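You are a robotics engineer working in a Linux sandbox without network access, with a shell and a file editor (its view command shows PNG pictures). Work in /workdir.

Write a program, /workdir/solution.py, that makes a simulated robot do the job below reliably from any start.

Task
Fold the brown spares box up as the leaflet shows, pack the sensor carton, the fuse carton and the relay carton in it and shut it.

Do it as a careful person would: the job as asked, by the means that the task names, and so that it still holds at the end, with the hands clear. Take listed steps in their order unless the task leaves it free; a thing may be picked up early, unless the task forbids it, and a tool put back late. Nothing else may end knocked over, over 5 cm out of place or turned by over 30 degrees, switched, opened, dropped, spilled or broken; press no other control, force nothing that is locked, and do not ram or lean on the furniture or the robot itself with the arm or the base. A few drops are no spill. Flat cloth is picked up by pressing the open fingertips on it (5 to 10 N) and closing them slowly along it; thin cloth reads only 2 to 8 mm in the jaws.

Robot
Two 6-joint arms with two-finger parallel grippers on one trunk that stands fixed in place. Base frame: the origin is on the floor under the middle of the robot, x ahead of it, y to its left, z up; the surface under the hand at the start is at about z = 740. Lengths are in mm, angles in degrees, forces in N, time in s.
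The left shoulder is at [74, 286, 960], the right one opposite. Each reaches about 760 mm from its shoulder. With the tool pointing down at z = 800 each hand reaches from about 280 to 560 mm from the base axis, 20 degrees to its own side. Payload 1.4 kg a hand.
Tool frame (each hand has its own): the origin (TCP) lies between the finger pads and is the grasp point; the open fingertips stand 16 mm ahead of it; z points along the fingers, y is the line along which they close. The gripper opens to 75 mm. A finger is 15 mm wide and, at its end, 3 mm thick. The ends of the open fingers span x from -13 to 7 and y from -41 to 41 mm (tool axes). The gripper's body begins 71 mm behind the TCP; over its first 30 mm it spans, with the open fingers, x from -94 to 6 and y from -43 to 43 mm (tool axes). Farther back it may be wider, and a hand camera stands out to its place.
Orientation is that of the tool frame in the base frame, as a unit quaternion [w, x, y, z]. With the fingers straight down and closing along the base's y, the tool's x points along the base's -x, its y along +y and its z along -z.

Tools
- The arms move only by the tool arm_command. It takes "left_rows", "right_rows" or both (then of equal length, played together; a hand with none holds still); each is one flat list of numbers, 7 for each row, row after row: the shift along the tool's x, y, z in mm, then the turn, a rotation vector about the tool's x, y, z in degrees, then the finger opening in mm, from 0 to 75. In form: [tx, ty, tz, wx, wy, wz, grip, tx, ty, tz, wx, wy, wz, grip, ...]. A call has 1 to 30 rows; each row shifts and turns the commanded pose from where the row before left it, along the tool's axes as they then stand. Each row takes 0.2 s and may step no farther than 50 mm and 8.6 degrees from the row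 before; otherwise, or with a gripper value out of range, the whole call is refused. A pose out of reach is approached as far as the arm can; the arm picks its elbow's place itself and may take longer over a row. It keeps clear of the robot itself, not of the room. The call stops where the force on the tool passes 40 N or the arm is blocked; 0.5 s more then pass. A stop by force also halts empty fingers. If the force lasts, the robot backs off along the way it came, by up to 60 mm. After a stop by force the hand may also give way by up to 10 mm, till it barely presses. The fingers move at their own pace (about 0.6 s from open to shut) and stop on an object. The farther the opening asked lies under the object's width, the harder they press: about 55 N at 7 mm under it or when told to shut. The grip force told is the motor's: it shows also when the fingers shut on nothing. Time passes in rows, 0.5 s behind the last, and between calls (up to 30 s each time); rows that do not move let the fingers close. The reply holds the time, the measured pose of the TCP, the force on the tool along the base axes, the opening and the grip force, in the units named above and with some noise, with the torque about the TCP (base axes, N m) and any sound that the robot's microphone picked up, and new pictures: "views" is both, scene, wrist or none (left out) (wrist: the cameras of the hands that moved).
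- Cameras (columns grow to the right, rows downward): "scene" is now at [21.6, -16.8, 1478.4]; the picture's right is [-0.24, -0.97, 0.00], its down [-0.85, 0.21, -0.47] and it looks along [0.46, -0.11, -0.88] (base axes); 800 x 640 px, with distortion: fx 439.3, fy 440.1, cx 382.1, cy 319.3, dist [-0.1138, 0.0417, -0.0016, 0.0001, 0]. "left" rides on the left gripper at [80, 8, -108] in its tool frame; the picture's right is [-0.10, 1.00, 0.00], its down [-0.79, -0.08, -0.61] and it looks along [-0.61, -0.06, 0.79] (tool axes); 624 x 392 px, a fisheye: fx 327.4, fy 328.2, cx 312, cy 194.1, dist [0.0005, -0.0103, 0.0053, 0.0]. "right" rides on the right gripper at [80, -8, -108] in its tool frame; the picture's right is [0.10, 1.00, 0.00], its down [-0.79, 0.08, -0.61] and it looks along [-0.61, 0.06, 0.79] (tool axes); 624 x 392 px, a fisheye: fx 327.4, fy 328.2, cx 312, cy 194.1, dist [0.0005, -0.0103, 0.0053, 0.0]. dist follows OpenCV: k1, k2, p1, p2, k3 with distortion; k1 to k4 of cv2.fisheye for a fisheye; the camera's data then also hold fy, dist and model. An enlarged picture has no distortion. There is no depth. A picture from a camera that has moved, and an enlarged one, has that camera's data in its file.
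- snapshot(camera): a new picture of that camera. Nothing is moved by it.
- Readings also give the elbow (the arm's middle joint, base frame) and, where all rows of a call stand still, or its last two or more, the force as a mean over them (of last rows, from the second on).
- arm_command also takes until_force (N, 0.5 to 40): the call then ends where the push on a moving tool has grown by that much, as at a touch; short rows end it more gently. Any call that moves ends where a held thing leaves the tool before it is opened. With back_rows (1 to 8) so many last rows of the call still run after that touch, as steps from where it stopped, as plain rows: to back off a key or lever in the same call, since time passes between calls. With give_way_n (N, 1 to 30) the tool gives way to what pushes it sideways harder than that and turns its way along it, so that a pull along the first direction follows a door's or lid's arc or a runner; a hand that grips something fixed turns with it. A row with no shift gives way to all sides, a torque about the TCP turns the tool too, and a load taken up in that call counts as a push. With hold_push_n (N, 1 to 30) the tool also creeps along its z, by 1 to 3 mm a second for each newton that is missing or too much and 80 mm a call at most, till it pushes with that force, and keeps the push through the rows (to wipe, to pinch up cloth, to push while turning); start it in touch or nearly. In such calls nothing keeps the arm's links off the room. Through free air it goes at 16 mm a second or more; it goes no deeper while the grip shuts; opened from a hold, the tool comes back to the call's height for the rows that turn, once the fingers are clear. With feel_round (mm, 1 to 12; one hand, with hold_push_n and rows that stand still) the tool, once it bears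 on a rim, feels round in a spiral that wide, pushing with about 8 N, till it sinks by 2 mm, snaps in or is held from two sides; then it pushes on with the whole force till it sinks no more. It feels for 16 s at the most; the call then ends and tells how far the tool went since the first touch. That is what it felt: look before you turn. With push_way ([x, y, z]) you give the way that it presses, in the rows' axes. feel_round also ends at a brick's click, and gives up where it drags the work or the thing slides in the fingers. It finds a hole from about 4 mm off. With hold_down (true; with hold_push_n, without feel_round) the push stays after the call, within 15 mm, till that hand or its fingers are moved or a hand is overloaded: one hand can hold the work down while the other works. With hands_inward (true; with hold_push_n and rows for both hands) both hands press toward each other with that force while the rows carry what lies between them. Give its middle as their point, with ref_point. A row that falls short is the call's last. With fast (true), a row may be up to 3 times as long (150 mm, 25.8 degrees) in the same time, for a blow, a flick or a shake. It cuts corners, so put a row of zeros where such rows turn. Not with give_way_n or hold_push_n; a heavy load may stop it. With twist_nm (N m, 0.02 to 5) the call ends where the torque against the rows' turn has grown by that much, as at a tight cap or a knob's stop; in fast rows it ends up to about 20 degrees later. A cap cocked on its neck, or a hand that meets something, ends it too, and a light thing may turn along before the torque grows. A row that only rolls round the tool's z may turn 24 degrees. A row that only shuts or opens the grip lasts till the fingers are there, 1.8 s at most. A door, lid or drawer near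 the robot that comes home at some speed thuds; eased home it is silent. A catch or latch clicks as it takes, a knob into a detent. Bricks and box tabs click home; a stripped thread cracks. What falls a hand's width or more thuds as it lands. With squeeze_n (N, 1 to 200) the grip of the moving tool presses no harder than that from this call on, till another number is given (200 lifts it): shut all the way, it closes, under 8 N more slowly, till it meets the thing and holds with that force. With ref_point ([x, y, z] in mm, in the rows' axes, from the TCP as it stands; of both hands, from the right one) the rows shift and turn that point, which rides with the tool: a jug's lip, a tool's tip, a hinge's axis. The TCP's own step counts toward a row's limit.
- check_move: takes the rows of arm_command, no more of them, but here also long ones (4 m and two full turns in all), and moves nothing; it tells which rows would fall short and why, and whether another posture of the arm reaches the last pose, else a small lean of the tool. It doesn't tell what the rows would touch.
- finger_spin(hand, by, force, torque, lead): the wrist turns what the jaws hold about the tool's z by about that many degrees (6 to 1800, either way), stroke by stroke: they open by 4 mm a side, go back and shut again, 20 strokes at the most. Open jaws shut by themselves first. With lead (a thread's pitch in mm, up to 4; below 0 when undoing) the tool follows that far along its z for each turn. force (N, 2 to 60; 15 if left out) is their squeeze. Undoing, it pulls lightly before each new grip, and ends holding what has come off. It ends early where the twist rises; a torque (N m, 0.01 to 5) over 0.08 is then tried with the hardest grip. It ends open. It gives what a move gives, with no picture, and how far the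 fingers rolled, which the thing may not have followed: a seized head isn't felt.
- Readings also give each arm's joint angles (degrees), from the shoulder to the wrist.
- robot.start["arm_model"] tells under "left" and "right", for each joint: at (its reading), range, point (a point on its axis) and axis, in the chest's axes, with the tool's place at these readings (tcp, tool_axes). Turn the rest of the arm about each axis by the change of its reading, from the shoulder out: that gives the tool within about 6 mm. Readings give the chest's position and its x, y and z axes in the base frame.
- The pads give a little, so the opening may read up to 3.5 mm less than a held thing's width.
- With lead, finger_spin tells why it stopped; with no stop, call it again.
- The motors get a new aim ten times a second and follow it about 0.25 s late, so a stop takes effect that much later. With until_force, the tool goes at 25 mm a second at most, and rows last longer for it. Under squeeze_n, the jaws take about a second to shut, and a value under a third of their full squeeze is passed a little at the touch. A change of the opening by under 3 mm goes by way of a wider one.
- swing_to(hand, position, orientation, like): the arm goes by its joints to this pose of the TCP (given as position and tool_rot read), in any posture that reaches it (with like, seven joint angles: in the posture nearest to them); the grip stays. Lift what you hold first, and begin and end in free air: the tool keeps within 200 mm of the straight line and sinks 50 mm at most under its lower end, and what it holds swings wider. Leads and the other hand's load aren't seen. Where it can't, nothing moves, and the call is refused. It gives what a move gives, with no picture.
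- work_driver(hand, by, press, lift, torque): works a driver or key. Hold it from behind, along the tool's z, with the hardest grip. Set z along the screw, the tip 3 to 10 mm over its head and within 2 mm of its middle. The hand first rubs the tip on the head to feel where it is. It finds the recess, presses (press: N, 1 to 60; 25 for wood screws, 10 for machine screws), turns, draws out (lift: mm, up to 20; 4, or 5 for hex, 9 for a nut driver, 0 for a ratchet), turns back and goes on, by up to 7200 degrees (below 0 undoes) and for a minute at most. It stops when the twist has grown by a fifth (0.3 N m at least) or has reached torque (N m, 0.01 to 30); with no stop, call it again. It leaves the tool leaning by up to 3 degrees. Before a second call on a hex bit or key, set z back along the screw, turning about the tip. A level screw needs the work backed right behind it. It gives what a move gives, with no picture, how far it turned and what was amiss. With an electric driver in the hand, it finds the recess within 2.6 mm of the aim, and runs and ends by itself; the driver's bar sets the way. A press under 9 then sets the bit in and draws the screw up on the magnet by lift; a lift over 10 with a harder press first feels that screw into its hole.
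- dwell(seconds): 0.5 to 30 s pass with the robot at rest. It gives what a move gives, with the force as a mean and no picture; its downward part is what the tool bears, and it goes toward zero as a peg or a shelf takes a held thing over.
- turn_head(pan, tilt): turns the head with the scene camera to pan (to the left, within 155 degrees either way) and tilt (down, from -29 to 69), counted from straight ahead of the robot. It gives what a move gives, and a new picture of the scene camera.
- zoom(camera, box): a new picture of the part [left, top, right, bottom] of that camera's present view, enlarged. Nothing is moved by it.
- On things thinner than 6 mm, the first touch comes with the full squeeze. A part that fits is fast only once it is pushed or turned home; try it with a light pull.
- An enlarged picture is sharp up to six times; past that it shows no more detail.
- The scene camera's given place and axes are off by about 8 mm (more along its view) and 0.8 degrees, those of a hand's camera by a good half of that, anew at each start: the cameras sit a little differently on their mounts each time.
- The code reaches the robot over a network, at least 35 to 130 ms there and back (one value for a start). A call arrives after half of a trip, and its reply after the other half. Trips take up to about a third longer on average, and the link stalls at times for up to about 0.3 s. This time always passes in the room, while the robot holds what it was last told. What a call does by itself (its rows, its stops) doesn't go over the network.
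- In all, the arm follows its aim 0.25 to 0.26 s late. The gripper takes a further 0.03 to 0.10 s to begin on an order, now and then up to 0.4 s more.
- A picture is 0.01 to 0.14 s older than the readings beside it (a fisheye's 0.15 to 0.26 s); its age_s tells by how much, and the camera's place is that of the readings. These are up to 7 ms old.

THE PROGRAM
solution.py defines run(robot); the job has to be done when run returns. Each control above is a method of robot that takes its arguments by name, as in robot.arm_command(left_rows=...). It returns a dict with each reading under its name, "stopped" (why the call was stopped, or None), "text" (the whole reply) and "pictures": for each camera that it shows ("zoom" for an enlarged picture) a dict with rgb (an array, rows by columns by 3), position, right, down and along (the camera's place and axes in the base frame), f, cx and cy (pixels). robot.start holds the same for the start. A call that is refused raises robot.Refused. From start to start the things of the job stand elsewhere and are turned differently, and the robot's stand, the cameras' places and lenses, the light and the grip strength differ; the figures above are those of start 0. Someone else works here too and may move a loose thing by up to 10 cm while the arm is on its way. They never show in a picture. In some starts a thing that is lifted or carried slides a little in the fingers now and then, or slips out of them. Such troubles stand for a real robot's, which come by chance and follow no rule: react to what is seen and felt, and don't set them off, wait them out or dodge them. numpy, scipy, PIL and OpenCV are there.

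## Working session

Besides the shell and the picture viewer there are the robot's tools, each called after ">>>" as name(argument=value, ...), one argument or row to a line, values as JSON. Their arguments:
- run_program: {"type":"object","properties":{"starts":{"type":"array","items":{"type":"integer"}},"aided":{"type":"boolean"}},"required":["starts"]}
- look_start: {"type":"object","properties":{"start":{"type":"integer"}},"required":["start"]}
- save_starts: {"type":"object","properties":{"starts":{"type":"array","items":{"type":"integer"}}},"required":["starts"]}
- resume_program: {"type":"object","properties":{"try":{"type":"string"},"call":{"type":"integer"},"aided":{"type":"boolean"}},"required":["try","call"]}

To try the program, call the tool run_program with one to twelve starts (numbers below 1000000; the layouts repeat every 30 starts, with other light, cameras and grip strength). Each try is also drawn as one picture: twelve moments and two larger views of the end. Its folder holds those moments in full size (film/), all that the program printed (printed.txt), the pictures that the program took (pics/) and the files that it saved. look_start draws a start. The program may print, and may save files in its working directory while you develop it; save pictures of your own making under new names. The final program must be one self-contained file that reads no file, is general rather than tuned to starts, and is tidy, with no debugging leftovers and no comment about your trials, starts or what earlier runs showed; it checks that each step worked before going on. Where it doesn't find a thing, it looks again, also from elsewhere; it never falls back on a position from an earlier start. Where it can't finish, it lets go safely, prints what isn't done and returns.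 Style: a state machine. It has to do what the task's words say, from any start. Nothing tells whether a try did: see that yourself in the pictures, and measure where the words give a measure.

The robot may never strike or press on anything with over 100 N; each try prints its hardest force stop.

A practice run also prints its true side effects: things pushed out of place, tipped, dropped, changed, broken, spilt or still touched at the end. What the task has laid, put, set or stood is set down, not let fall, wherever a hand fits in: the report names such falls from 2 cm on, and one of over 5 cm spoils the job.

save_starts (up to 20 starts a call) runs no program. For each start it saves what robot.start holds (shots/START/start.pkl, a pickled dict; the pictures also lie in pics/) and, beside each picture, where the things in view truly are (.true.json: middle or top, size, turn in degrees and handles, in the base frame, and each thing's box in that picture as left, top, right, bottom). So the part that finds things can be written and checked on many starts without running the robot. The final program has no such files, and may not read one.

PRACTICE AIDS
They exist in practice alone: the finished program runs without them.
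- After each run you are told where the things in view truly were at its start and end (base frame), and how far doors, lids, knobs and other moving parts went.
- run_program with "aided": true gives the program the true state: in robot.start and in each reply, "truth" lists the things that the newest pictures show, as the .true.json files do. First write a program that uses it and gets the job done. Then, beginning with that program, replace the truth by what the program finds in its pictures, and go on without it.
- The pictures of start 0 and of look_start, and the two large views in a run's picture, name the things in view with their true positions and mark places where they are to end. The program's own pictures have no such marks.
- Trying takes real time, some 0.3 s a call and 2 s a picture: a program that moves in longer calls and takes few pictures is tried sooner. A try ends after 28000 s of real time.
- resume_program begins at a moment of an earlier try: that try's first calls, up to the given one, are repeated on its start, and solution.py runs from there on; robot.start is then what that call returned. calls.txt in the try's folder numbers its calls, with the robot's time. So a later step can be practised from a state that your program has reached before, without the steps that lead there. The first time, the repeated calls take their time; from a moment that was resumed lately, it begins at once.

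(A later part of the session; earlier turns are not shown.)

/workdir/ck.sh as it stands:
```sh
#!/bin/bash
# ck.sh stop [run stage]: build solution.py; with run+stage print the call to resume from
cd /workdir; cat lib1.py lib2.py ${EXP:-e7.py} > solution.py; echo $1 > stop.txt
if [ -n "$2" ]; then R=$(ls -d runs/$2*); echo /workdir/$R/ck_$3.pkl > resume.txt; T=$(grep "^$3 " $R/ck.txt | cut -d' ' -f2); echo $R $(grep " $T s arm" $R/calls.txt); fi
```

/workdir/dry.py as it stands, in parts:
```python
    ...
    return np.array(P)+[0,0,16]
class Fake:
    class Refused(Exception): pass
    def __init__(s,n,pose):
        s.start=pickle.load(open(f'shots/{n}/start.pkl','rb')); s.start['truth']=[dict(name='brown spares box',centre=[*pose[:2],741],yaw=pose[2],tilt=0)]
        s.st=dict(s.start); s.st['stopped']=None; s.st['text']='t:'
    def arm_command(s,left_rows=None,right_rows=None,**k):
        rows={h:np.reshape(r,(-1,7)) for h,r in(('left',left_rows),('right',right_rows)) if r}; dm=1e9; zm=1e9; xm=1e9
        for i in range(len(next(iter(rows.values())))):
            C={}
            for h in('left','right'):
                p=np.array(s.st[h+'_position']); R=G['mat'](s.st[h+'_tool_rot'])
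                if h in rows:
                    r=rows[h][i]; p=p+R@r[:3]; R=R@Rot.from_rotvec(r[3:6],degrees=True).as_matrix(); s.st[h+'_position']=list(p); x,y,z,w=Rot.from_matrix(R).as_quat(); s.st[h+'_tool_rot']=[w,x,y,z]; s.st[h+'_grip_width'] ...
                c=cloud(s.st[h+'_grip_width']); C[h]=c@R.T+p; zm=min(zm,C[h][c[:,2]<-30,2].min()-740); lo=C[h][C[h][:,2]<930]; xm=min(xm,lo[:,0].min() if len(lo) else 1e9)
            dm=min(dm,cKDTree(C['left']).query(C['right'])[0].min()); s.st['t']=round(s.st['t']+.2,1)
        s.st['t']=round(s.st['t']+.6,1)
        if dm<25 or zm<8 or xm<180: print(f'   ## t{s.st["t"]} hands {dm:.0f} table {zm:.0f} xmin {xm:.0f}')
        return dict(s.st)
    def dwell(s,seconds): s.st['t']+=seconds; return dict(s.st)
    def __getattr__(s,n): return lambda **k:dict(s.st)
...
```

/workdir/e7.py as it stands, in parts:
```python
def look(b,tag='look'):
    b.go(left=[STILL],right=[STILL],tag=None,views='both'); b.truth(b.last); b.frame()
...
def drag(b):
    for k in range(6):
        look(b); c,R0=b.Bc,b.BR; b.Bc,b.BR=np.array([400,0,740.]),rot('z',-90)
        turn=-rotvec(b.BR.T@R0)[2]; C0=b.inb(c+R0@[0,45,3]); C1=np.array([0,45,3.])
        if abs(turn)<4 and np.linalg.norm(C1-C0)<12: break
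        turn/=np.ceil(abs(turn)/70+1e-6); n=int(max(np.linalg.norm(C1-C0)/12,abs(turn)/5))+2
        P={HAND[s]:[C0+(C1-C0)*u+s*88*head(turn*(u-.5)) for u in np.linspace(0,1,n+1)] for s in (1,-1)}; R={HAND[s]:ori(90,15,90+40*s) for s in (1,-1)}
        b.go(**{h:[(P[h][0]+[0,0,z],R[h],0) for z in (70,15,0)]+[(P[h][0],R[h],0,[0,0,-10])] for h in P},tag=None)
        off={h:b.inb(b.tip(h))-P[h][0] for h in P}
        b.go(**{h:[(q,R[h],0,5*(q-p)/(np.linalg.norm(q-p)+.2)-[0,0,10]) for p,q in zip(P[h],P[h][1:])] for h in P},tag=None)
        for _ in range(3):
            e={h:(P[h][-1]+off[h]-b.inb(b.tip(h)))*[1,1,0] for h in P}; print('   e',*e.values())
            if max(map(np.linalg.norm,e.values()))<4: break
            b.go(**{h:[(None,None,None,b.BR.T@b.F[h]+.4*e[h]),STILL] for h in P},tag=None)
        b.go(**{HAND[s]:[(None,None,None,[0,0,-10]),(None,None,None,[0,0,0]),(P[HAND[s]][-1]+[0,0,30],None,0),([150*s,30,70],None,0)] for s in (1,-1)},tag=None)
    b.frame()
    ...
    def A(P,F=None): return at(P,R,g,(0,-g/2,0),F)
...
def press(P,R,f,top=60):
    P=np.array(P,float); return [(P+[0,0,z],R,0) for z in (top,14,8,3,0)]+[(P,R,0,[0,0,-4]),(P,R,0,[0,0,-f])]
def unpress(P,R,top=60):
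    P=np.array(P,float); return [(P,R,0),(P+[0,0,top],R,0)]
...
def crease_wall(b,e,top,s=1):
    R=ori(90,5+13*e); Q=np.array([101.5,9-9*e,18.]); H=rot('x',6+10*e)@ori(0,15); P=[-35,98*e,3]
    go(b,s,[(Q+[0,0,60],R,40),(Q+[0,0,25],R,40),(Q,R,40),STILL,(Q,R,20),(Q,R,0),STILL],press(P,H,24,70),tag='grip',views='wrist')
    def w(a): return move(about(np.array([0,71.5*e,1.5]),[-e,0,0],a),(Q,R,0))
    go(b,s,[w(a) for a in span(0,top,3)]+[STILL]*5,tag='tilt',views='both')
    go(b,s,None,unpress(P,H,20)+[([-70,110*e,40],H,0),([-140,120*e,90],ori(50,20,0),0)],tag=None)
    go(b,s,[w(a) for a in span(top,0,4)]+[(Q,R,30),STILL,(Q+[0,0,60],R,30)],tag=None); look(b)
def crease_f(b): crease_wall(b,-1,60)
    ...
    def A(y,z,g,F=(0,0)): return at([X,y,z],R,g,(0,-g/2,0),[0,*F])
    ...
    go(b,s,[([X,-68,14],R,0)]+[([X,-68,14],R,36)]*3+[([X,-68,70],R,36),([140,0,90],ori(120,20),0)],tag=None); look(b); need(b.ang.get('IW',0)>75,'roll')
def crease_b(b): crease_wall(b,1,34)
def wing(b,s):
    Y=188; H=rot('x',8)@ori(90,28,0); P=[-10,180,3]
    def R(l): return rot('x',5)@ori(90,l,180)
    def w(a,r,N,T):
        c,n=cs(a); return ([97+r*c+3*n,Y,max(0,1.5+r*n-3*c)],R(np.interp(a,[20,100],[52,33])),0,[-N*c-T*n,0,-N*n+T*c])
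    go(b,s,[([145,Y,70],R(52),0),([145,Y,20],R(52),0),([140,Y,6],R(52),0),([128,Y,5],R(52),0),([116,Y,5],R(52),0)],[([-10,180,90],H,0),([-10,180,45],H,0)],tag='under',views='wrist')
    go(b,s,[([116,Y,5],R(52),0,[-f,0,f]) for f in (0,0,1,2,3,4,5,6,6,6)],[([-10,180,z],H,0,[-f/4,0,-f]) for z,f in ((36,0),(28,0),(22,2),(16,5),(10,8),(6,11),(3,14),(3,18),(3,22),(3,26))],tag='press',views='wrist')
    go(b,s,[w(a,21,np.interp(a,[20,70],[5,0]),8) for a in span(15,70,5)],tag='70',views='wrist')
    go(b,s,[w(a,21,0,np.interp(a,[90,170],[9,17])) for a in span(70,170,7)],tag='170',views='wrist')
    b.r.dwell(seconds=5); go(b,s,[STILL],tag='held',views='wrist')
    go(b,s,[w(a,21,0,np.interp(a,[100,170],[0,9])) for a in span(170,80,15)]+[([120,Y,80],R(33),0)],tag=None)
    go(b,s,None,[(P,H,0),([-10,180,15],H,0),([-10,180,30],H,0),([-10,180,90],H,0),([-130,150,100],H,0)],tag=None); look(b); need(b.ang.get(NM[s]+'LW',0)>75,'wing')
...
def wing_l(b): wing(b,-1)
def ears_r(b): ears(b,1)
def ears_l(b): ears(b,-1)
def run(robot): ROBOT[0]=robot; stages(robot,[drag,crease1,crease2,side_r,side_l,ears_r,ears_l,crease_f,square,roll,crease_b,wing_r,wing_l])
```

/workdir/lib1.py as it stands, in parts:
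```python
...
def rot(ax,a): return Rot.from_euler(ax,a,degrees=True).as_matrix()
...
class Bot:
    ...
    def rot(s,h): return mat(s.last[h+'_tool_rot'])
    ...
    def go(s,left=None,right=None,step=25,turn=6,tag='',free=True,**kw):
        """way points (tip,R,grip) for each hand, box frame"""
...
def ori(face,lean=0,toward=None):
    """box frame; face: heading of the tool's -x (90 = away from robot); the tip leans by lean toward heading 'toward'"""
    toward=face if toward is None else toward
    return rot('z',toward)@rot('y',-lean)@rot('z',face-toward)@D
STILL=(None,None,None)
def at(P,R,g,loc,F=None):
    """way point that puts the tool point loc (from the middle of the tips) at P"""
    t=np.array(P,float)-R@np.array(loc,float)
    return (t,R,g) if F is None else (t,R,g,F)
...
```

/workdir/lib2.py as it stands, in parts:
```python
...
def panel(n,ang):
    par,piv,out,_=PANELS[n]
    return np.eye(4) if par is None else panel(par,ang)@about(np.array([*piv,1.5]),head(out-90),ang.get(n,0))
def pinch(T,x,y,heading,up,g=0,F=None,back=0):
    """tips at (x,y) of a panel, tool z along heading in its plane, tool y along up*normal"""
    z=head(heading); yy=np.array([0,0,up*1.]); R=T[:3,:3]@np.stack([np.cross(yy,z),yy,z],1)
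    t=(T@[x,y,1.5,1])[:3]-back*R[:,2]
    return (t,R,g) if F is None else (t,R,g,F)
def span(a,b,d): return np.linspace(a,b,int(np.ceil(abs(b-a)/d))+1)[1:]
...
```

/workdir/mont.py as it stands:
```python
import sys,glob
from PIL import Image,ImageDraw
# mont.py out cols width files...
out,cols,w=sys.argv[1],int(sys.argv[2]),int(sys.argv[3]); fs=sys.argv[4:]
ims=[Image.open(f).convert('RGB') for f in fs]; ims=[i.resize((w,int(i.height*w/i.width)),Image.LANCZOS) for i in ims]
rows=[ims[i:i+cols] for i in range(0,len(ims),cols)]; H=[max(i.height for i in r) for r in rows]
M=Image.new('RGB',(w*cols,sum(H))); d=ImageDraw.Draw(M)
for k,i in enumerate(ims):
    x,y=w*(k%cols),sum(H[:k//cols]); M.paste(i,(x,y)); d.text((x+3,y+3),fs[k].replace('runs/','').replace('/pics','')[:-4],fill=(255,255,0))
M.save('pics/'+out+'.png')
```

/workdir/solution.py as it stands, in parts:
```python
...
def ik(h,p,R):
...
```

View /workdir/pics/a.png

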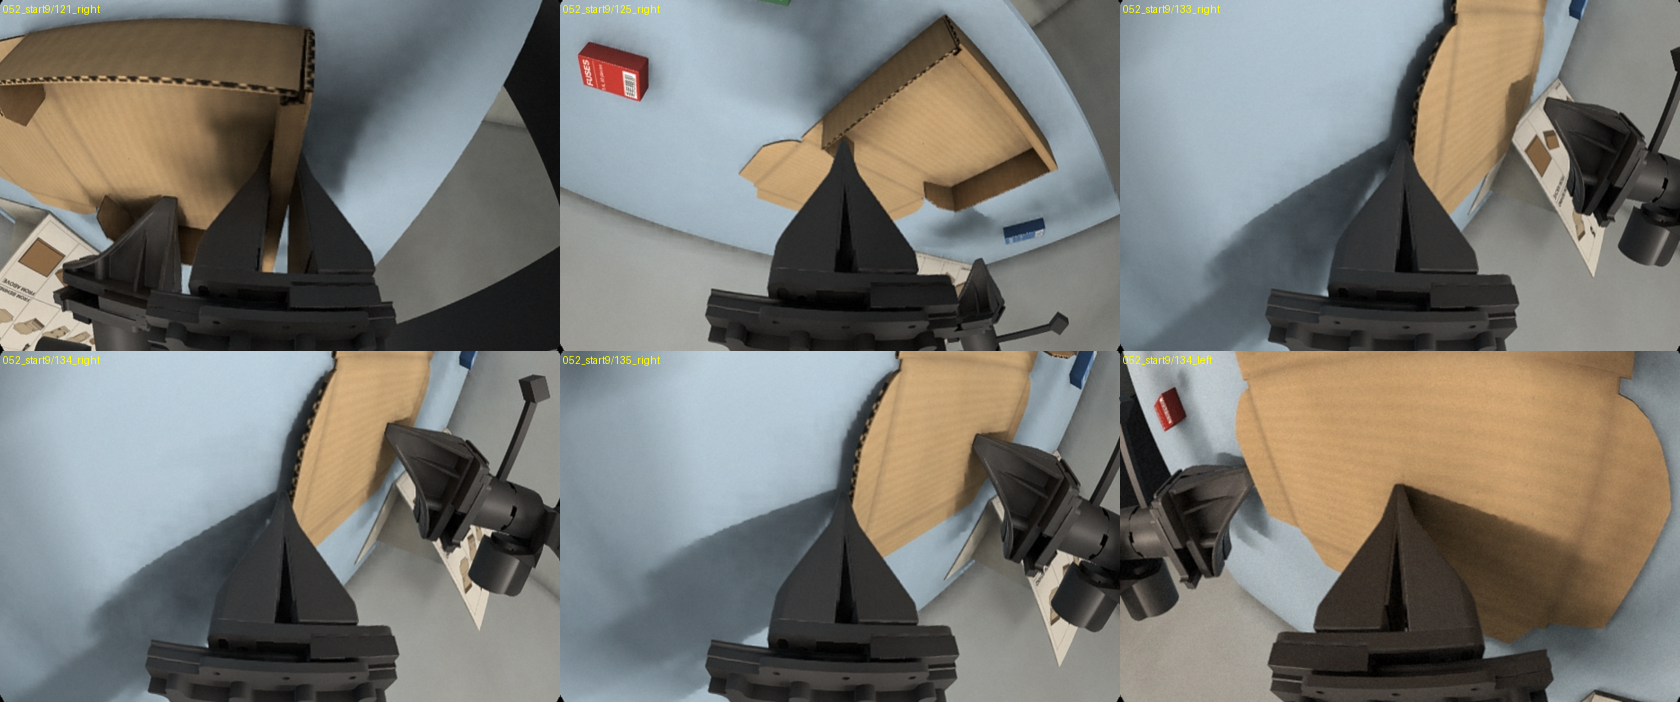

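```bash
cd /workdir
python3 - <<'E'
s=open('e7.py').read()
s=s.replace("def crease_b(b): crease_wall(b,1,34)","""def seat(b):
    R=ori(90,10,180); P=[0,-69,41]
    go(b,1,press(P,R,25,50)+[STILL]*3,tag='seat',views='wrist'); print(b.last['text'][-300:],list(b.last))
    go(b,1,unpress(P,R,50)+[([140,0,90],ori(120,20),0)],tag=None); look(b)
def crease_b(b): crease_wall(b,1,46)""")
s=s.replace("[-e,0,0],a),(Q,R,0))","[-e,0,0],a),(Q,R,0,[0,0,-min(a/4,5)*(e>0)]))")
s=s.replace("    go(b,s,[w(a) for a in span(top,0,4)]+[(Q,R,30)","    go(b,s,[w(a) for a in span(top,0,4)],tag=None); b.Bc,b.BR=np.array([400-15*e,0,740.]),rot('z',-90)\n    go(b,s,[(Q,R,0),STILL,(Q,R,30)")
s=s.replace("[w(a,21,np.interp(a,[20,70],[5,0]),8) for a in span(15,70,5)]","[w(a,20,np.interp(a,[20,70],[9,0]),np.interp(a,[20,70],[8,11])) for a in span(10,70,4)]").replace("[9,17]","[12,19]")
s=s.replace("def ears_r(b)","""def lidpt(bw,l,x,s,d): return (panel('L',{'BW':bw,'L':l})@[x,109.8+s,1.5-d,1])[:3]
def lift(b):
    H=ori(10,35,0); P=[-35,-25,3]; R=ori(90,50,180); a0=b.ang.get('BW',15)
    def w(a,x=None): return (lidpt(min(a,92),max(0,a-92),x or np.interp(a,[20,70],[82,72]),100,np.interp(a,[15,90],[22,8])),R,0)
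    go(b,1,[(w(a0,120)[0]+[0,0,70],R,0),w(a0,120),w(a0,100)]+[w(a0,x) for x in span(100,82,5)],press(P,H,22,70),tag='under',views='wrist')
    go(b,1,[w(a) for a in span(a0,118,4)]+[STILL]*10,tag='up',views='both')
    go(b,1,[w(a) for a in span(118,50,8)]+[w(50,130)],tag=None); go(b,1,[STILL],[STILL],tag='rest',views='both')
def flap(b):
    H=ori(10,35,0); P=[-35,-25,3]; bw,l=b.ang.get('BW',52),b.ang.get('L',8)
    def w(bw,l,f,g=0,back=0): return pinch(panel('LF',{'BW':bw,'L':l,'LF':f}),40,252,245,1,g,back=back)
    t,R,_=w(76,14,0); q=lidpt(bw,l,40,140,14)
    go(b,1,[([140,q[1]-37,215],R,75),([65,q[1]-37,215],R,75),(q-[0,37,0],R,75)]+[at(lidpt(bw+(76-bw)*u,l+(14-l)*u,40,142,14-12*u),R,75-55*u,(0,-(75-55*u)/2,0)) for u in span(0,1,.1)]+[w(76,14,0,16),w(76,14,0),STILL,STILL],tag='pinch',views='both')
    go(b,1,[w(76-16*u,14-10*u,120*u) for u in span(0,1,.04)]+[STILL]*10,tag='fold',views='both')
    go(b,1,[w(60,4,f) for f in span(120,70,8)]+[w(60,4,70,30),STILL,w(60,4,70,30,50)],tag=None)
    go(b,1,([130,-20,170],ori(150,25),0),unpress(P,H,70)+[([-140,-20,110],H,0)],tag=None); look(b)
def shut(b):
    H=ori(70,48,15); P=[-55,-69,41]; bw,l=b.ang.get('BW',52),b.ang.get('L',8); X=20
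    def w(a,g,beta,s=100,d=2,F=(0,0,0)):
        k=np.interp(a,[bw+l,105],[bw,90]); R=rot('x',beta)@rot('y',18)@ori(180)
        return at(lidpt(k,a-k,X,s,d),R,g,(0,-g/2,0),np.array(F))
    t,R,*_=w(bw+l,75,0,112,22)
    go(b,1,[([60,0,230],R,75),([45,t[1],230],R,75),(t,R,75)],press(P,H,20,50),tag='hook',views='both')
    go(b,1,[w(a,75,0,np.interp(a,[60,100],[112,100]),np.interp(a,[bw+l,90],[22,2])) for a in span(bw+l,140,4)],tag='140',views='both')
    K=ori(20,40,0); Q=np.array([-10,80,12.])
    go(b,1,None,unpress(P,H,8)+[([-160,-69,60],H,0)],tag=None)
    go(b,1,[w(a,75,(a-140)*2.5) for a in span(140,158,2)],tag='158',views='both')
    go(b,1,None,[([-160,110,70],K,0),(Q+[0,25,50],K,0),(Q+[0,20,0],K,0),(Q,K,0)],tag='back',views='both')
    go(b,1,[w(158,75-25*u,45,F=(0,12*u,0)) for u in span(0,1,.125)],[(Q-[0,5*u,0],K,0,[0,-10*u,0]) for u in span(0,1,.125)],tag='flap',views='both')
    go(b,1,[w(a,50,45-(a-158)*.7,F=(0,12,-2)) for a in span(158,174,1.5)],tag='in',views='both')
    go(b,1,[w(174,50,34-34*u,F=(0,0,-3)) for u in span(0,1,.125)],[(Q,K,0)],tag='out',views='both')
    go(b,1,[w(177,50,0,F=(0,0,-5)),w(180,50,0,F=(0,0,-8)),w(180,50,0,F=(0,0,-12)),w(180,50,0,F=(0,0,-18)),STILL,STILL],tag='press',views='both')
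    go(b,1,[w(180,50,0),w(180,50,0,d=80),([150,0,140],None,None)],[(Q+[0,20,0],K,0),([-100,120,100],K,0)],tag=None); look(b); b.r.dwell(seconds=15); look(b)
def ears_r(b)""").replace("roll,crease_b,wing_r,wing_l]","roll,seat,crease_b,wing_r,wing_l,lift,flap,shut]")
open('e7.py','w').write(s)
E
./ck.sh none 052 roll;  python3 dry.py 400 0 -90 | sed -n '/== seat/,$p' | awk '/LIMIT/{n++; if(n%4!=1)next} {print}'
```

```text
runs/052_start9 96 268.9 s arm_command
   150 243.2;   shut 245.6;== seat
   ## t259.0 hands 136 table 78 xmin 178
   seat 259.0;t: ['stopped', 'text', 't', 'left_position', 'left_tool_rot', 'left_force', 'left_torque', 'left_grip_width', 'left_gripper_force', 'left_joint angles', 'left_elbow', 'right_position', 'right_tool_rot', 'right_force', 'right_torque', 'right_grip_width', 'right_gripper_force', 'right_joint angles', 'right_elbow', 'chest position', 'chest axes', 'head pan, tilt', 'pictures', 'arm_model', 'truth']
   ## t262.2 hands 135 table 78 xmin 178
== crease_b
   ## t269.8 hands 20 table 34 xmin 209
   grip 269.8;   LIMIT right [24.1 70.3 42.1 93.5 11.1 21.6]
   LIMIT right [24.1 70.3 42.1 93.5 11.1 21.6]
   tilt 274.6;   ## t278.4 hands 19 table 34 xmin 346
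== wing_r
   under 288.6;   press 291.2;   70 294.8;   170 298.4;   held 304.2;== wing_l
   under 314.4;   press 317.0;   70 320.6;   170 324.2;   held 330.0;== lift
   under 342.8;   up 351.2;   rest 355.0;== flap
   LIMIT right [  7.2  74.3  13.8  92.1  41.2 -28.3]
   LIMIT right [ 10.3  68.9  13.8  96.2  34.3 -47.2]
   LIMIT right [ 13.4  63.5  13.8  98.2  27.4 -65. ]
   LIMIT right [ 20.4  61.5  13.8  95.5  23.3 -67.7]
   pinch 364.2;   LIMIT right [ 38.7  47.8 130.6 -88.6 -13.7 -90.2]
   LIMIT right [ 38.4  52.2 128.6 -94.6 -13.3 -92.6]
   LIMIT right [ 38.4  52.2 128.6 -94.6 -13.3 -92.6]
   ## t370.8 hands 5 table 29 xmin 284
   ## t372.4 hands 5 table 29 xmin 299
   fold 372.4;   LIMIT right [ 38.4  48.4 129.9 -88.7 -13.4 -90.3]
   ## t376.6 hands 9 table 29 xmin 295
== shut
   LIMIT right [ 28.2  63.1  13.8  94.4  15.8 -60.6]
   hook 388.0;   140 392.6;   ## t397.4 hands 134 table 41 xmin 153
   158 397.4;   ## t401.8 hands 95 table 29 xmin 153
   back 401.8;   ## t404.0 hands 76 table 43 xmin 159
   flap 404.0;   in 406.8;   out 409.2;   press 411.0;
```

```bash
cd /workdir && python3 - <<'E'
s=open('e7.py').read()
s=s.replace("R=ori(90,5+13*e)","R=ori(90,8+16*e)").replace("400-15*e","400")
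s=s.replace("H=ori(10,35,0); P=[-35,-25,3]","H=ori(120,48,30); P=[-68,-68,41]").replace("H=ori(70,48,15); P=[-55,-69,41]","H=ori(120,48,30); P=[-68,-68,41]")
s=s.replace("press(P,H,22,70),tag='under'","press(P,H,18,50),tag='under'").replace("span(a0,118,4)","span(a0,150,4)").replace("span(118,50,8)]+[w(50,130)]","span(150,70,8)]+[w(70,130)]")
s=s.replace("b.ang.get('L',8)","b.ang.get('L',30)")
s=s.replace("[([140,q[1]-37,215],R,75),([65,q[1]-37,215],R,75),(q-[0,37,0],R,75)]+[at(lidpt(bw+(76-bw)*u,l+(14-l)*u,40,142,14-12*u),R,75-55*u,(0,-(75-55*u)/2,0)) for u in span(0,1,.1)]+[w(76,14,0,16),w(76,14,0),STILL,STILL]","[([150,q[1]-15,200],ori(135,40,170),30),([110,q[1]-15,205],ori(180,40),60),w(bw,l,0,60,25),w(bw,l,0,60),STILL,w(bw,l,0,40),w(bw,l,0,20),w(bw,l,0),STILL,STILL]")
s=s.replace("[w(76-16*u,14-10*u,120*u)","[w(bw,l-20*u,(176-bw-l+20)*u)").replace("[w(60,4,f) for f in span(120,70,8)]+[w(60,4,70,30),STILL,w(60,4,70,30,50)]","[w(bw+10*u,l-20+30*u,(176-bw-l+20)*(1-u)+65*u) for u in span(0,1,.1)]+[w(bw,l,65),w(bw,l,65,30),STILL,w(bw,l,65,30,50)]")
s=s.replace("([130,-20,170],ori(150,25),0),unpress(P,H,70)+[([-140,-20,110],H,0)]","([130,-20,190],ori(150,25),0),unpress(P,H,30)+[([-140,-40,110],H,0)]")
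s=s.replace("[w(a,75,(a-140)*2.5)","[w(a,75-(a-140)*.4,(a-140)*2.5)").replace("75-25*u,45","68-18*u,45").replace("k=np.interp(a,[bw+l,105],[bw,90])","k=np.interp(a,[bw+l,135],[bw,90])").replace("np.interp(a,[bw+l,90],[22,2])","np.interp(a,[bw+l,bw+l+25],[22,2])")
s=s.replace("[([60,0,230],R,75),([45,t[1],230],R,75),(t,R,75)]","[([90,0,225],ori(180,35),75),([60,t[1],215],ori(180,35),75),(t,R,75)]")
open('e7.py','w').write(s)
E
./ck.sh none 052 roll;  python3 dry.py 400 0 -90 | sed -n '/== crease_b/,$p' | awk '/LIMIT/{n++; if(n%4!=1)next} {print}'
```

```text
runs/052_start9 96 268.9 s arm_command
== crease_b
   grip 269.8;   tilt 274.6;   ## t278.4 hands 19 table 34 xmin 346
== wing_r
   under 289.0;   press 291.6;   70 295.2;   170 298.8;   held 304.6;== wing_l
   under 314.8;   press 317.4;   70 321.0;   170 324.6;   held 330.4;== lift
   under 342.6;   up 352.6;   rest 356.6;== flap
   LIMIT right [ 20.5  64.2  13.8  95.6  29.8 -66.6]
   LIMIT right [ 24.9  67.6  13.8  94.6  25.9 -62.4]
   LIMIT right [ 24.9  67.6  13.8  94.6  25.9 -62.4]
   fold 371.8;== shut
   hook 386.4;   140 390.0;   ## t394.6 hands 133 table 46 xmin 171
   158 394.6;   ## t400.6 hands 95 table 29 xmin 171
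   back 400.6;   ## t402.8 hands 76 table 43 xmin 174
   flap 402.8;   in 405.6;   out 408.0;   press 409.8;
```

```bash
cd /workdir && cat > t.py <<'E'
exec(open('solution.py').read())
BR=rot('z',-90)
def q(w,bx):
    t,R,*_=w; R=BR@R; p=np.array([bx,0,740])+BR@t-16*R[:,2]; return ik('right',p,R)
for bx in(380,400,420):
  for lean in(25,35,45):
    for x in (30,55):
      W=lambda bw,l,f:pinch(panel('LF',{'BW':bw,'L':l,'LF':f}),x,252,270-lean,1)
      print(bx,lean,x,q(W(52,30,10),bx)[1:4],q(W(52,10,114),bx)[1:4],q(W(52,10,124),bx)[1:4])
E
python3 t.py
```

```text
380 25 30 [48.6 47.6 69.6] [ 45.6 128.4 -80.2] [ 56.  125.  -96.6]
380 25 55 [44.9 54.  67.8] [ 44.5 132.3 -83. ] [ 55.3 128.8 -99.6]
380 35 30 [42.1 61.4 58.2] [ 45.  131.2 -83. ] [ 55. 128. -98.]
380 35 55 [39.7 65.2 58.4] [ 44.1 134.7 -85.4] [  54.5  131.3 -100.8]
380 45 30 [38. 72. 48.] [ 45.1 132.  -84.1] [ 54.4 129.  -97.8]
380 45 55 [36.5 74.2 49.6] [ 44.3 134.8 -86.2] [  54.   131.8 -100.3]
400 25 30 [57.6 30.9 77.7] [ 47.  124.2 -77.5] [ 56.9 120.9 -93.4]
400 25 55 [52.1 41.1 74. ] [ 45.7 128.1 -80.1] [ 56.  124.7 -96.2]
400 35 30 [48.1 50.8 63.4] [ 46.3 126.9 -80. ] [ 55.9 123.8 -94.6]
400 35 55 [45.5 55.3 63. ] [ 45.3 130.3 -82.3] [ 55.2 127.1 -97.2]
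400 45 30 [43.2 63.1 52.3] [ 46.5 127.4 -80.9] [ 55.3 124.6 -94.3]
400 45 55 [41.6 65.6 53.8] [ 45.6 130.3 -82.8] [ 54.7 127.3 -96.6]
420 25 30 [66.7 13.8 86. ] [ 48.5 119.9 -74.7] [ 58.  116.7 -90.2]
420 25 55 [66.3 13.8 87.4] [ 47.1 123.7 -77.2] [ 57.  120.4 -92.9]
420 35 30 [56.4 35.5 70.9] [ 47.8 122.4 -77. ] [ 56.9 119.4 -91.2]
420 35 55 [52.7 42.2 69.4] [ 46.7 125.7 -79.1] [ 56.2 122.6 -93.7]
420 45 30 [49.3 52.3 57.7] [ 48.  122.7 -77.7] [ 56.4 119.9 -90.8]
420 45 55 [47.5 55.3 58.8] [ 47.  125.5 -79.5] [ 55.7 122.6 -93. ]
```

```bash
cd /workdir && sed -i 's/,40,252,245,1,g/,40,253,232,1,g/' e7.py; ./ck.sh none 052 roll;  python3 dry.py 400 0 -90 | sed -n '/== lift/,$p' | awk '/LIMIT/{n++; if(n%4!=1)next} {print}' | head -5
```

```text
runs/052_start9 96 268.9 s arm_command
   under 314.8;   press 317.4;   70 321.0;   170 324.6;   held 330.4;== lift
   under 342.6;   up 352.6;   rest 356.6;== flap
   LIMIT right [ 19.1  65.8  13.8  93.2  38.1 -65.6]
   LIMIT right [ 20.9  67.9  13.8  89.9  37.9 -63.5]
   pinch 363.4;   fold 371.6;== shut
```

>>> resume_program(
  try="052_start9",
  call=96,
  aided=true,
)

```text
start 9: the program ran to its end; ended at 307 s after 13 calls; force stops 0; side effects: spares box lid is still touched; picture: runs/053_start9/film.png
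truly, at the start (base frame, mm): brown spares box middle [382.0, -9.0, 741.0], turned -100.0 degrees; sensor carton middle [440.0, 360.0, 752.0], turned -113.0 degrees; brown spares box inside top [383.0, -9.0, 743.0], turned -100.0 degrees; fuse carton middle [457.0, -315.0, 750.0], turned -175.0 degrees; relay carton middle [311.0, -227.0, 753.0], turned 16.0 degrees; brown spares box left front ear middle [312.0, 126.0, 741.0], turned to 0.0 degrees (shut 90.0, open 0.0); brown spares box front wall middle [292.0, 7.0, 741.0], turned to -0.0 degrees (shut 90.0, open 0.0); brown spares box left side middle [403.0, 110.0, 741.0], turned to 0.0 degrees (shut 90.0, open 0.0); brown spares box wall top middle [270.0, 11.0, 741.0], turned to -0.0 degrees (shut 90.0, open 0.0); brown spares box inner wall middle [249.0, 15.0, 741.0], turned to -0.0 degrees (shut 90.0, open 0.0); brown spares box left back ear middle [491.0, 94.0, 741.0], turned to 0.0 degrees (shut 90.0, open 0.0); brown spares box back wall middle [471.0, -24.0, 741.0], turned to -0.0 degrees (shut 90.0, open 0.0); brown spares box right front ear middle [271.0, -111.0, 741.0], turned to 0.0 degrees (shut 90.0, open 0.0); brown spares box right side middle [361.0, -127.0, 741.0], turned to 0.0 degrees (shut 90.0, open 0.0); brown spares box right back ear middle [449.0, -143.0, 741.0], turned to 0.0 degrees (shut 90.0, open 0.0); brown spares box left lid wing middle [577.0, 70.0, 741.0], turned to 0.0 degrees (shut 90.0, open 0.0)
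truly, at the end (base frame, mm): brown spares box middle [384.0, 9.0, 750.0], turned -89.0 degrees; sensor carton middle [440.0, 360.0, 752.0], turned -113.0 degrees; brown spares box inside top [386.0, 9.0, 751.0], turned -89.0 degrees; fuse carton middle [457.0, -315.0, 750.0], turned -175.0 degrees; relay carton middle [311.0, -227.0, 753.0], turned 16.0 degrees; brown spares box lid middle [560.0, 13.0, 741.0], turned to 0.0 degrees (shut 90.0, open 0.0); brown spares box right lid wing middle [565.0, -98.0, 742.0], turned to 0.1 degrees (shut 90.0, open 0.0); brown spares box back wall middle [474.0, 11.0, 741.0], turned to 6.6 degrees (shut 90.0, open 0.0); brown spares box left lid wing middle [559.0, 124.0, 742.0], turned to 1.2 degrees (shut 90.0, open 0.0); brown spares box lid flap middle [641.0, 15.0, 742.0], turned to 0.1 degrees (shut 90.0, open 0.0); brown spares box left back ear middle [458.0, 92.0, 760.0], turned to 72.8 degrees (shut 90.0, open 0.0); brown spares box right back ear middle [462.0, -70.0, 760.0], turned to 74.5 degrees (shut 90.0, open 0.0); brown spares box left side middle [383.0, 111.0, 769.0], turned to 88.2 degrees (shut 90.0, open 0.0); brown spares box right side middle [389.0, -93.0, 769.0], turned to 89.9 degrees (shut 90.0, open 0.0); brown spares box wall top middle [320.0, 7.0, 796.0], turned to 83.1 degrees (shut 90.0, open 0.0); brown spares box front wall middle [315.0, 7.0, 777.0], turned to 89.2 degrees (shut 90.0, open 0.0)
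truly, parts that move: brown spares box left front ear turns from 90 (shut) to 0 (open) degrees: 0 at the start, -37.2 to 136.7 on the way, 89.5 at the end; brown spares box front wall turns from 90 (shut) to 0 (open) degrees: -0 at the start, -0.1 to 90.7 on the way, 89.2 at the end; brown spares box left side turns from 90 (shut) to 0 (open) degrees: 0 at the start, 0 to 91.6 on the way, 88.2 at the end; brown spares box wall top turns from 90 (shut) to 0 (open) degrees: -0 at the start, -0 to 98.3 on the way, 83.1 at the end; brown spares box inner wall turns from 90 (shut) to 0 (open) degrees: -0 at the start, -0 to 109.7 on the way, 95.8 at the end; brown spares box left back ear turns from 90 (shut) to 0 (open) degrees: 0 at the start, -37.3 to 132.2 on the way, 72.8 at the end; brown spares box back wall turns from 90 (shut) to 0 (open) degrees: -0 at the start, -0.4 to 24.7 on the way, 6.6 at the end; brown spares box right front ear turns from 90 (shut) to 0 (open) degrees: 0 at the start, -40.9 to 144.2 on the way, 89.5 at the end
       FW=89 IW=103 LBE=73 LFE=90 LLW=1 LS=90 RBE=74 RFE=90 RS=91 WT=76 box [355, -5, 742] -94 tilt 0
== seat
   ! heard: click, click
95 seat   t273.3 r tip [  2. -72.  39.] err [ 2. -3. -2.] F [ 2.2  0.4 24. ] g 0.0
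       FW=89 IW=91 LBE=73 LFE=90 LLW=1 LS=90 RBE=74 RFE=90 RS=91 WT=88 box [355, -5, 742] -94 tilt 0
, 32.7, 0.0, 107.7, 32.3, 82.9, 49.1]
right_elbow: [176.0, -186.1, 1182.0]
right joints allow a turn about the tool's z of: [70.0, -170.0]
chest position: [-0.3, -0.0, 960.0]
chest axes: [[1.0, 0.0, 0.0002], [0.0, 1.0, 0.0001], [-0.0002, -0.0001, 1.0]]
head pan, tilt: [4.4, 63.7]
heard: click, click ['stopped', 'text', 't', 'left_position', 'left_tool_rot', 'left_force', 'left_mean force', 'left_torque', 'left_grip_width', 'left_gripper_force', 'left_joint angles', 'left_elbow', 'right_position', 'right_tool_rot', 'right_force', 'right_mean force', 'right_torque', 'right_grip_width', 'right_gripper_force', 'right_joint angles', 'right_elbow', "right joints allow a turn about the tool's z of", 'chest position', 'chest axes', 'head pan, tilt', 'heard', 'truth', 'pictures']
       FW=89 IW=91 LBE=73 LLW=1 LS=90 RBE=74 RFE=90 RLW=1 RS=91 WT=88 box [355, -5, 742] -94 tilt 0
== crease_b
99 grip   t284.1 l tip [-36.2  92.9  -0.2] err [-1.2 -5.1 -3.2] F [-1.  -4.  27.8] g 0.0
99 grip   t284.1 r tip [104.6  -1.6  19.6] err [ 3.1 -1.6  1.6] F [0.1 1.4 2.3] g 2.1
       FW=89 IW=91 LBE=73 LLW=1 LS=90 RBE=74 RS=89 WT=88 box [357, -5, 741] -94 tilt 0
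100 tilt   t288.9 r tip [104.8  27.1  77.4] err [ 3.3 -6.6 13. ] F [  4.9 -10.6   6. ] g 2.2
       BW=23 FW=89 IW=96 L=15 LBE=76 LLW=1 LS=88 RBE=77 RFE=90 RS=88 WT=83 box [373, -6, 794] -94 tilt 37
       BW=7 FW=89 IW=96 LBE=73 LLW=1 LS=88 RBE=74 RFE=90 RS=90 WT=83 box [392, 4, 741] -91 tilt 0
== wing_r
106 under  t303.8 l tip [-14.8 164.3  41. ] err [ -4.8 -15.7  -4. ] F [-2.3 -2.9  0.7] g 0.0
106 under  t303.8 r tip [113.9 191.8   8.8] err [-2.1  3.8  3.8] F [ 0.6 -3.3  1.9] g 0.0
       BW=7 FW=89 LBE=73 LLW=1 LS=88 RBE=74 RLW=1 RS=90 WT=83 box [385, 9, 748] -89 tilt 5
   ! stopped in row 10 (left hand): the arm was blocked (hand on something outside); the commanded pose is now the measured one
107 stop   t306.8 l tip [-17.5 160.6   3.9] err [0. 0. 0.] F [-1.3  0.8  2.8] g 0.0
107 stop   t306.8 r tip [ 91.6 190.   26.9] err [0. 0. 0.] F [-0.5  0.1 -1.1] g 0.0
       BW=7 FW=89 LBE=73 LLW=1 LS=88 RBE=74 RS=90 WT=83 box [384, 9, 750] -89 tilt 7
FAILED stop
```

```bash
cd /workdir && head -c -2900 runs/053_start9/printed.txt | cut -c1-330
```

```text
(no output)
```

```bash
cd /workdir
python3 - <<'E'
s=open('e7.py').read()
s=s.replace("; print(b.last['text'][-300:],list(b.last))","").replace("P=[-35,98*e,3]","P=[-30,(93-4*e)*e,3]").replace("np.array([400,0,740.]),rot('z',-90)\n    go(b,s,[(Q","np.array([380-22*e,0,740.]),rot('z',-90)\n    go(b,s,[(Q")
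i=s.index("    go(b,s,[([145,Y,70],R(52),0)"); j=s.index("    go(b,s,[w(a,21,0,np.interp(a,[90,170]")
s=s[:i]+'''    go(b,s,press([143,Y,0],R(52),3,70)+[([x,Y,0],R(52),0,[-2,0,-3]) for x in span(143,112,7)],[([-10,180,90],H,0),([-10,180,60],H,0)],tag='under',views='wrist')
    go(b,s,None,[([-10,180,z],H,0,[0,0,-f]) for z,f in ((45,0),(36,0),(28,0),(22,2),(16,5),(10,8),(6,11),(3,14),(3,18),(3,22),(3,26))],tag='press',views='wrist')
    go(b,s,[w(a,19,np.interp(a,[20,70],[8,0]),np.interp(a,[0,25,70],[0,8,11])) for a in span(0,70,4)],tag='70',views='wrist')
'''+s[j:]
s=s.replace("H=rot('x',8)@ori(90,28,0)","H=rot('x',14)@ori(90,28,0)")
s=s.replace("def shut(b):","""def shove(b):
    R=rot('y',18)@ori(180); Q=np.array([20,-68,16.])
    go(b,1,[([110,-68,110],R,40),(Q+[0,0,50],R,40),(Q,R,40),STILL,(Q,R,20),(Q,R,6),STILL],tag=None); b.Bc,b.BR=np.array([420,0,740.]),rot('z',-90)
    go(b,1,[(Q+[0,0,2],R,6),STILL,(Q,R,36),STILL,(Q+[0,0,50],R,36),([110,-68,110],R,40)],tag=None); look(b)
def shut(b):""").replace("flap,shut]","flap,shove,shut]")
open('e7.py','w').write(s)
E
./ck.sh none 053 seat;  python3 dry.py 400 0 -90 | sed -n '/== crease_b/,$p' | awk '/LIMIT/{n++; if(n%4!=1)next} {print}'
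```

```text
runs/053_start9 100 278.2 s arm_command
== crease_b
   ## t269.8 hands 20 table 34 xmin 199
   grip 269.8;   tilt 274.6;   ## t278.4 hands 16 table 34 xmin 337
== wing_r
   under 290.2;   press 293.0;   70 297.2;   170 300.8;   held 306.6;== wing_l
   under 318.4;   press 321.2;   70 325.4;   170 329.0;   held 334.8;== lift
   ## t347.0 hands 230 table 30 xmin 148
   under 347.0;   ## t353.6 hands 177 table 57 xmin 148
   ## t357.0 hands 157 table 57 xmin 148
   up 357.0;   ## t360.2 hands 175 table 57 xmin 148
   ## t361.0 hands 292 table 57 xmin 148
   rest 361.0;   ## t361.8 hands 292 table 57 xmin 148
== flap
   ## t367.8 hands 212 table 57 xmin 148
   pinch 367.8;   LIMIT right [ 33.6  43.4 137.9 -88.1   4.5 -87.8]
   LIMIT right [ 33.6  43.4 137.9 -88.1   4.5 -87.8]
   LIMIT right [ 33.6  43.4 137.9 -88.1   4.5 -87.8]
   ## t374.4 hands 148 table 57 xmin 148
   ## t376.0 hands 148 table 57 xmin 148
   fold 376.0;   ## t380.4 hands 121 table 57 xmin 148
   ## t384.6 hands 183 table 57 xmin 148
== shove
== shut
   hook 399.6;   140 403.2;   158 407.8;   back 413.8;   flap 416.0;   in 418.8;   out 421.2;   press 423.0;
```

```bash
cd /workdir && sed -i 's/lift,flap,shove,shut\]/shove,lift,flap,shut]/; s/np.array(\[420,0,740.\])/np.array([403,0,740.])/' e7.py; ./ck.sh none 053 seat
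```

```text
runs/053_start9 100 278.2 s arm_command
```

>>> resume_program(
  try="053_start9",
  call=100,
  aided=true,
)

```text
start 9: the program ran to its end; ended at 287 s after 2 calls; force stops 1, the hardest at 40 N; side effects: spares box back is still touched; spares box right side is still touched; picture: runs/054_start9/film.png
truly, at the start (base frame, mm): brown spares box middle [382.0, -9.0, 741.0], turned -100.0 degrees; sensor carton middle [440.0, 360.0, 752.0], turned -113.0 degrees; brown spares box inside top [383.0, -9.0, 743.0], turned -100.0 degrees; fuse carton middle [457.0, -315.0, 750.0], turned -175.0 degrees; relay carton middle [311.0, -227.0, 753.0], turned 16.0 degrees; brown spares box left front ear middle [312.0, 126.0, 741.0], turned to 0.0 degrees (shut 90.0, open 0.0); brown spares box front wall middle [292.0, 7.0, 741.0], turned to -0.0 degrees (shut 90.0, open 0.0); brown spares box left side middle [403.0, 110.0, 741.0], turned to 0.0 degrees (shut 90.0, open 0.0); brown spares box wall top middle [270.0, 11.0, 741.0], turned to -0.0 degrees (shut 90.0, open 0.0); brown spares box inner wall middle [249.0, 15.0, 741.0], turned to -0.0 degrees (shut 90.0, open 0.0); brown spares box left back ear middle [491.0, 94.0, 741.0], turned to 0.0 degrees (shut 90.0, open 0.0); brown spares box back wall middle [471.0, -24.0, 741.0], turned to -0.0 degrees (shut 90.0, open 0.0); brown spares box right front ear middle [271.0, -111.0, 741.0], turned to 0.0 degrees (shut 90.0, open 0.0); brown spares box right side middle [361.0, -127.0, 741.0], turned to 0.0 degrees (shut 90.0, open 0.0); brown spares box right back ear middle [449.0, -143.0, 741.0], turned to 0.0 degrees (shut 90.0, open 0.0); brown spares box left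 lid wing middle [577.0, 70.0, 741.0], turned to 0.0 degrees (shut 90.0, open 0.0)
truly, at the end (base frame, mm): brown spares box middle [362.0, -6.0, 763.0], turned -94.0 degrees; sensor carton middle [440.0, 360.0, 752.0], turned -113.0 degrees; brown spares box inside top [364.0, -6.0, 764.0], turned -94.0 degrees; fuse carton middle [457.0, -315.0, 750.0], turned -175.0 degrees; relay carton middle [311.0, -227.0, 753.0], turned 16.0 degrees; brown spares box right side middle [360.0, -108.0, 782.0], turned to 88.8 degrees (shut 90.0, open 0.0); brown spares box left back ear middle [444.0, 69.0, 760.0], turned to 73.7 degrees (shut 90.0, open 0.0); brown spares box back wall middle [449.0, -13.0, 742.0], turned to 16.8 degrees (shut 90.0, open 0.0); brown spares box right front ear middle [296.0, -79.0, 802.0], turned to 89.5 degrees (shut 90.0, open 0.0); brown spares box right back ear middle [431.0, -92.0, 760.0], turned to 75.2 degrees (shut 90.0, open 0.0); brown spares box left side middle [375.0, 96.0, 782.0], turned to 88.3 degrees (shut 90.0, open 0.0); brown spares box lid middle [534.0, -19.0, 741.0], turned to 0.7 degrees (shut 90.0, open 0.0); brown spares box left lid wing middle [545.0, 91.0, 742.0], turned to 1.2 degrees (shut 90.0, open 0.0); brown spares box inner wall middle [306.0, -2.0, 802.0], turned to 92.4 degrees (shut 90.0, open 0.0); brown spares box wall top middle [308.0, -2.0, 821.0], turned to 86.5 degrees (shut 90.0, open 0.0); brown spares box front wall middle [299.0, -1.0, 803.0], turned to 89.2 degrees (shut 90.0, open 0.0)
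truly, parts that move: brown spares box left front ear turns from 90 (shut) to 0 (open) degrees: 0 at the start, 0 to 89.5 on the way, 89.5 at the end; brown spares box front wall turns from 90 (shut) to 0 (open) degrees: -0 at the start, -0 to 89.4 on the way, 89.2 at the end; brown spares box left side turns from 90 (shut) to 0 (open) degrees: 0 at the start, 0 to 90.1 on the way, 88.3 at the end; brown spares box wall top turns from 90 (shut) to 0 (open) degrees: -0 at the start, -0 to 87.7 on the way, 86.5 at the end; brown spares box inner wall turns from 90 (shut) to 0 (open) degrees: -0 at the start, -0 to 103 on the way, 92.4 at the end; brown spares box left back ear turns from 90 (shut) to 0 (open) degrees: 0 at the start, 0 to 73.8 on the way, 73.7 at the end; brown spares box back wall turns from 90 (shut) to 0 (open) degrees: -0 at the start, -0.3 to 17 on the way, 16.8 at the end; brown spares box right front ear turns from 90 (shut) to 0 (open) degrees: 0 at the start, 0 to 89.5 on the way, 89.5 at the end
       FW=89 IW=91 LBE=73 LFE=90 LLW=1 LS=90 RBE=74 RFE=90 RS=91 WT=88 box [355, -5, 742] -94 tilt 0
== crease_b
99 grip   t284.2 l tip [-30.   84.6   0.7] err [-0.  -4.4 -2.3] F [-0.8 -3.2 27.4] g 0.0
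99 grip   t284.2 r tip [104.5  -2.   18.8] err [ 3.  -2.   0.8] F [1.4 0.5 2.6] g 2.1
       FW=89 IW=91 LBE=73 LLW=1 LS=90 RBE=74 RS=89 WT=88 box [358, -5, 741] -95 tilt 0
   ! the left forearm leant on something, up to 8 N
   ! stopped in row 9 (left hand): the force on the tool passed its limit at 40 N (the readings are from after the stop); the commanded pose is now the measured one
100 stop   t286.8 r tip [104.9   7.5  44.3] err [0. 0. 0.] F [-1.2  4.1  1.3] g 2.1
       BW=17 FW=89 IW=92 LBE=74 LLW=1 LS=88 RBE=75 RFE=90 RS=89 WT=86 box [362, -6, 764] -94 tilt 18
FAILED stop
```

```bash
cd /workdir && head -c -2900 runs/054_start9/printed.txt | cut -c1-130
```

```text
(no output)
```

```bash
cd /workdir && ls runs/054_start9/film; python3 mont.py a 2 700 $(ls runs/054_start9/film/*.png | tail -2)
```

```text
00_268s.png
01_268s.png
02_284s.png
03_284s.png
04_284s.png
05_284s.png
06_287s.png
07_287s.png
08_287s.png
09_287s.png
10_287s.png
11_287s.png
```

View /workdir/runs/054_start9/film.png

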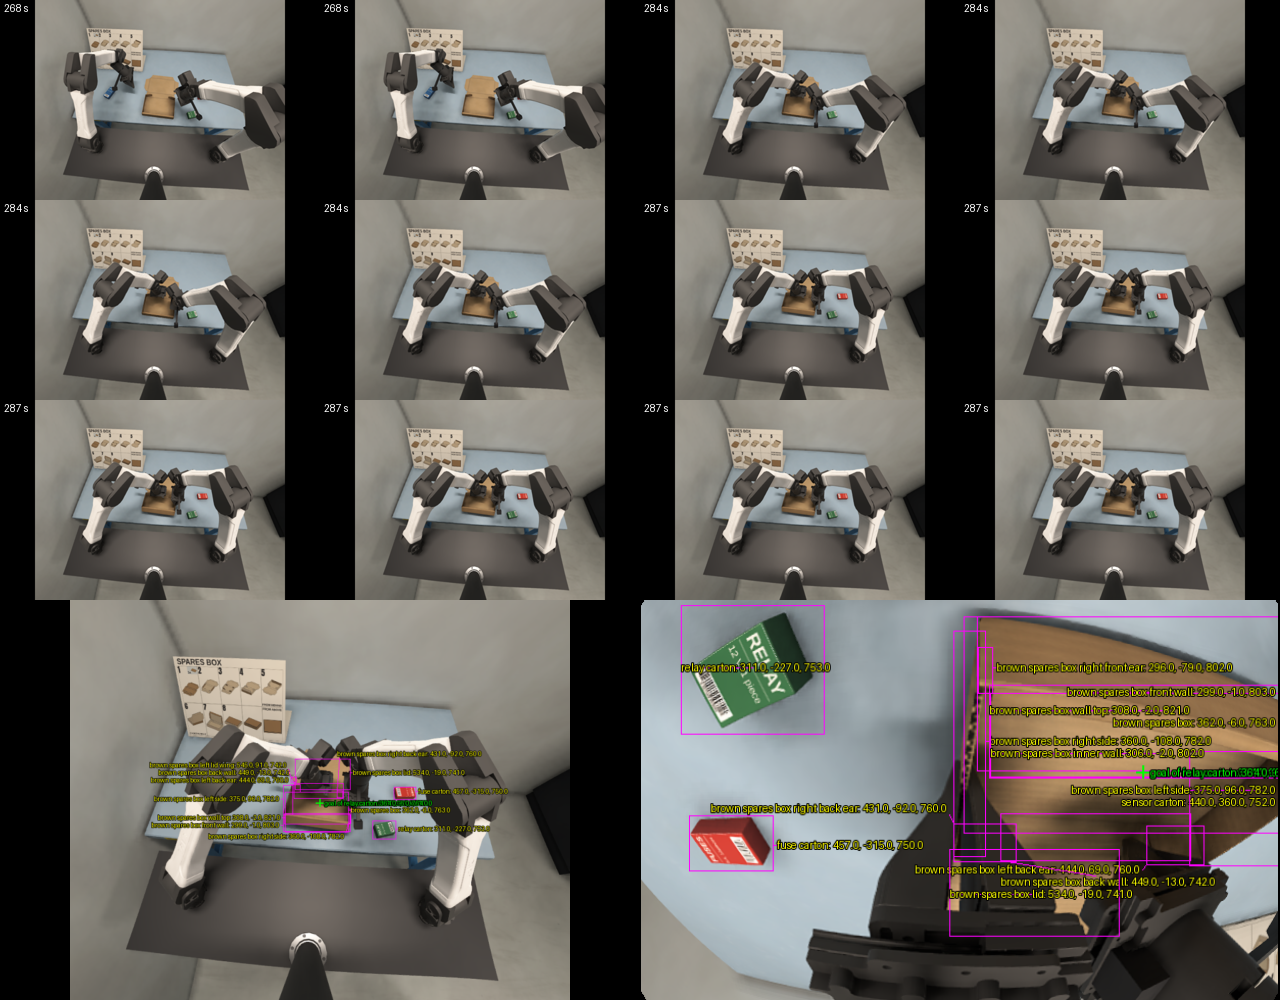

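```bash
cd /workdir && python3 - <<'E'
d=open('dry.py').read()
d=d.replace("class Fake:","""_u=np.random.default_rng(0).normal(size=(60,3)); _u/=np.linalg.norm(_u,axis=1)[:,None]
def links(h,p,R):
    q=G['ik'](h,p,R); rot=G['rot']; A=rot('z',q[0]); e=G['SH'][h]+A@[20,0,0]; A=A@rot('y',q[1]); e=e+A@[0,0,264]; A=A@rot('y',q[2]-90); w=e+A@[245,0,60]; A=A@rot('y',q[3]); k=w+A@[74,0,0]
    return np.vstack([c+r*_u for c,r in ((k,42),(k+A@[0,0,40],42),(w,50),((w+k)/2,45),(w*.8+e*.2,42),(w*.6+e*.4,42))])
class Fake:""")
d=d.replace("            dm=min(dm","                C[h]=np.vstack([C[h],links(h,p,R)])\n            dm=min(dm")
open('dry.py','w').write(d)
s=open('e7.py').read()
s=s.replace("H=rot('x',6+10*e)@ori(0,15); P=[-30,(93-4*e)*e,3]","H=rot('x',2+6*e)@ori(0,36); P=[-15,(94-3*e)*e,3]")
open('e7.py','w').write(s)
E
cat > d.sh <<'E'
#!/bin/bash
python3 dry.py ${2:-400} 0 -90 | sed 's/==/\n==/g' | sed -n "/== $1/,\$p" | grep -oE '== .*|LIMIT.*|##.*' | awk '/^==/{st=$0;n=0;m=0;next} /LIMIT/{if(n++%6==0)print st,$0} /##/{if(m++<3)print st,$0}'
E
chmod +x d.sh; ./ck.sh none 053 seat; ./d.sh drag
```

```text
runs/053_start9 100 278.2 s arm_command
== roll ## t243.6 hands 22 table 29 xmin 280
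== seat ## t259.4 hands 130 table 78 xmin 178
== seat ## t262.6 hands 130 table 78 xmin 178
== flap LIMIT right [ 17.2  61.8  20.   89.8  38.2 -68.1]
== flap LIMIT right [ 20.7  68.   13.8  89.8  37.9 -63.6]
== shut ## t410.8 hands 133 table 46 xmin 174
== shut ## t416.8 hands 95 table 29 xmin 174
== shut ## t419.0 hands 76 table 44 xmin 177
```

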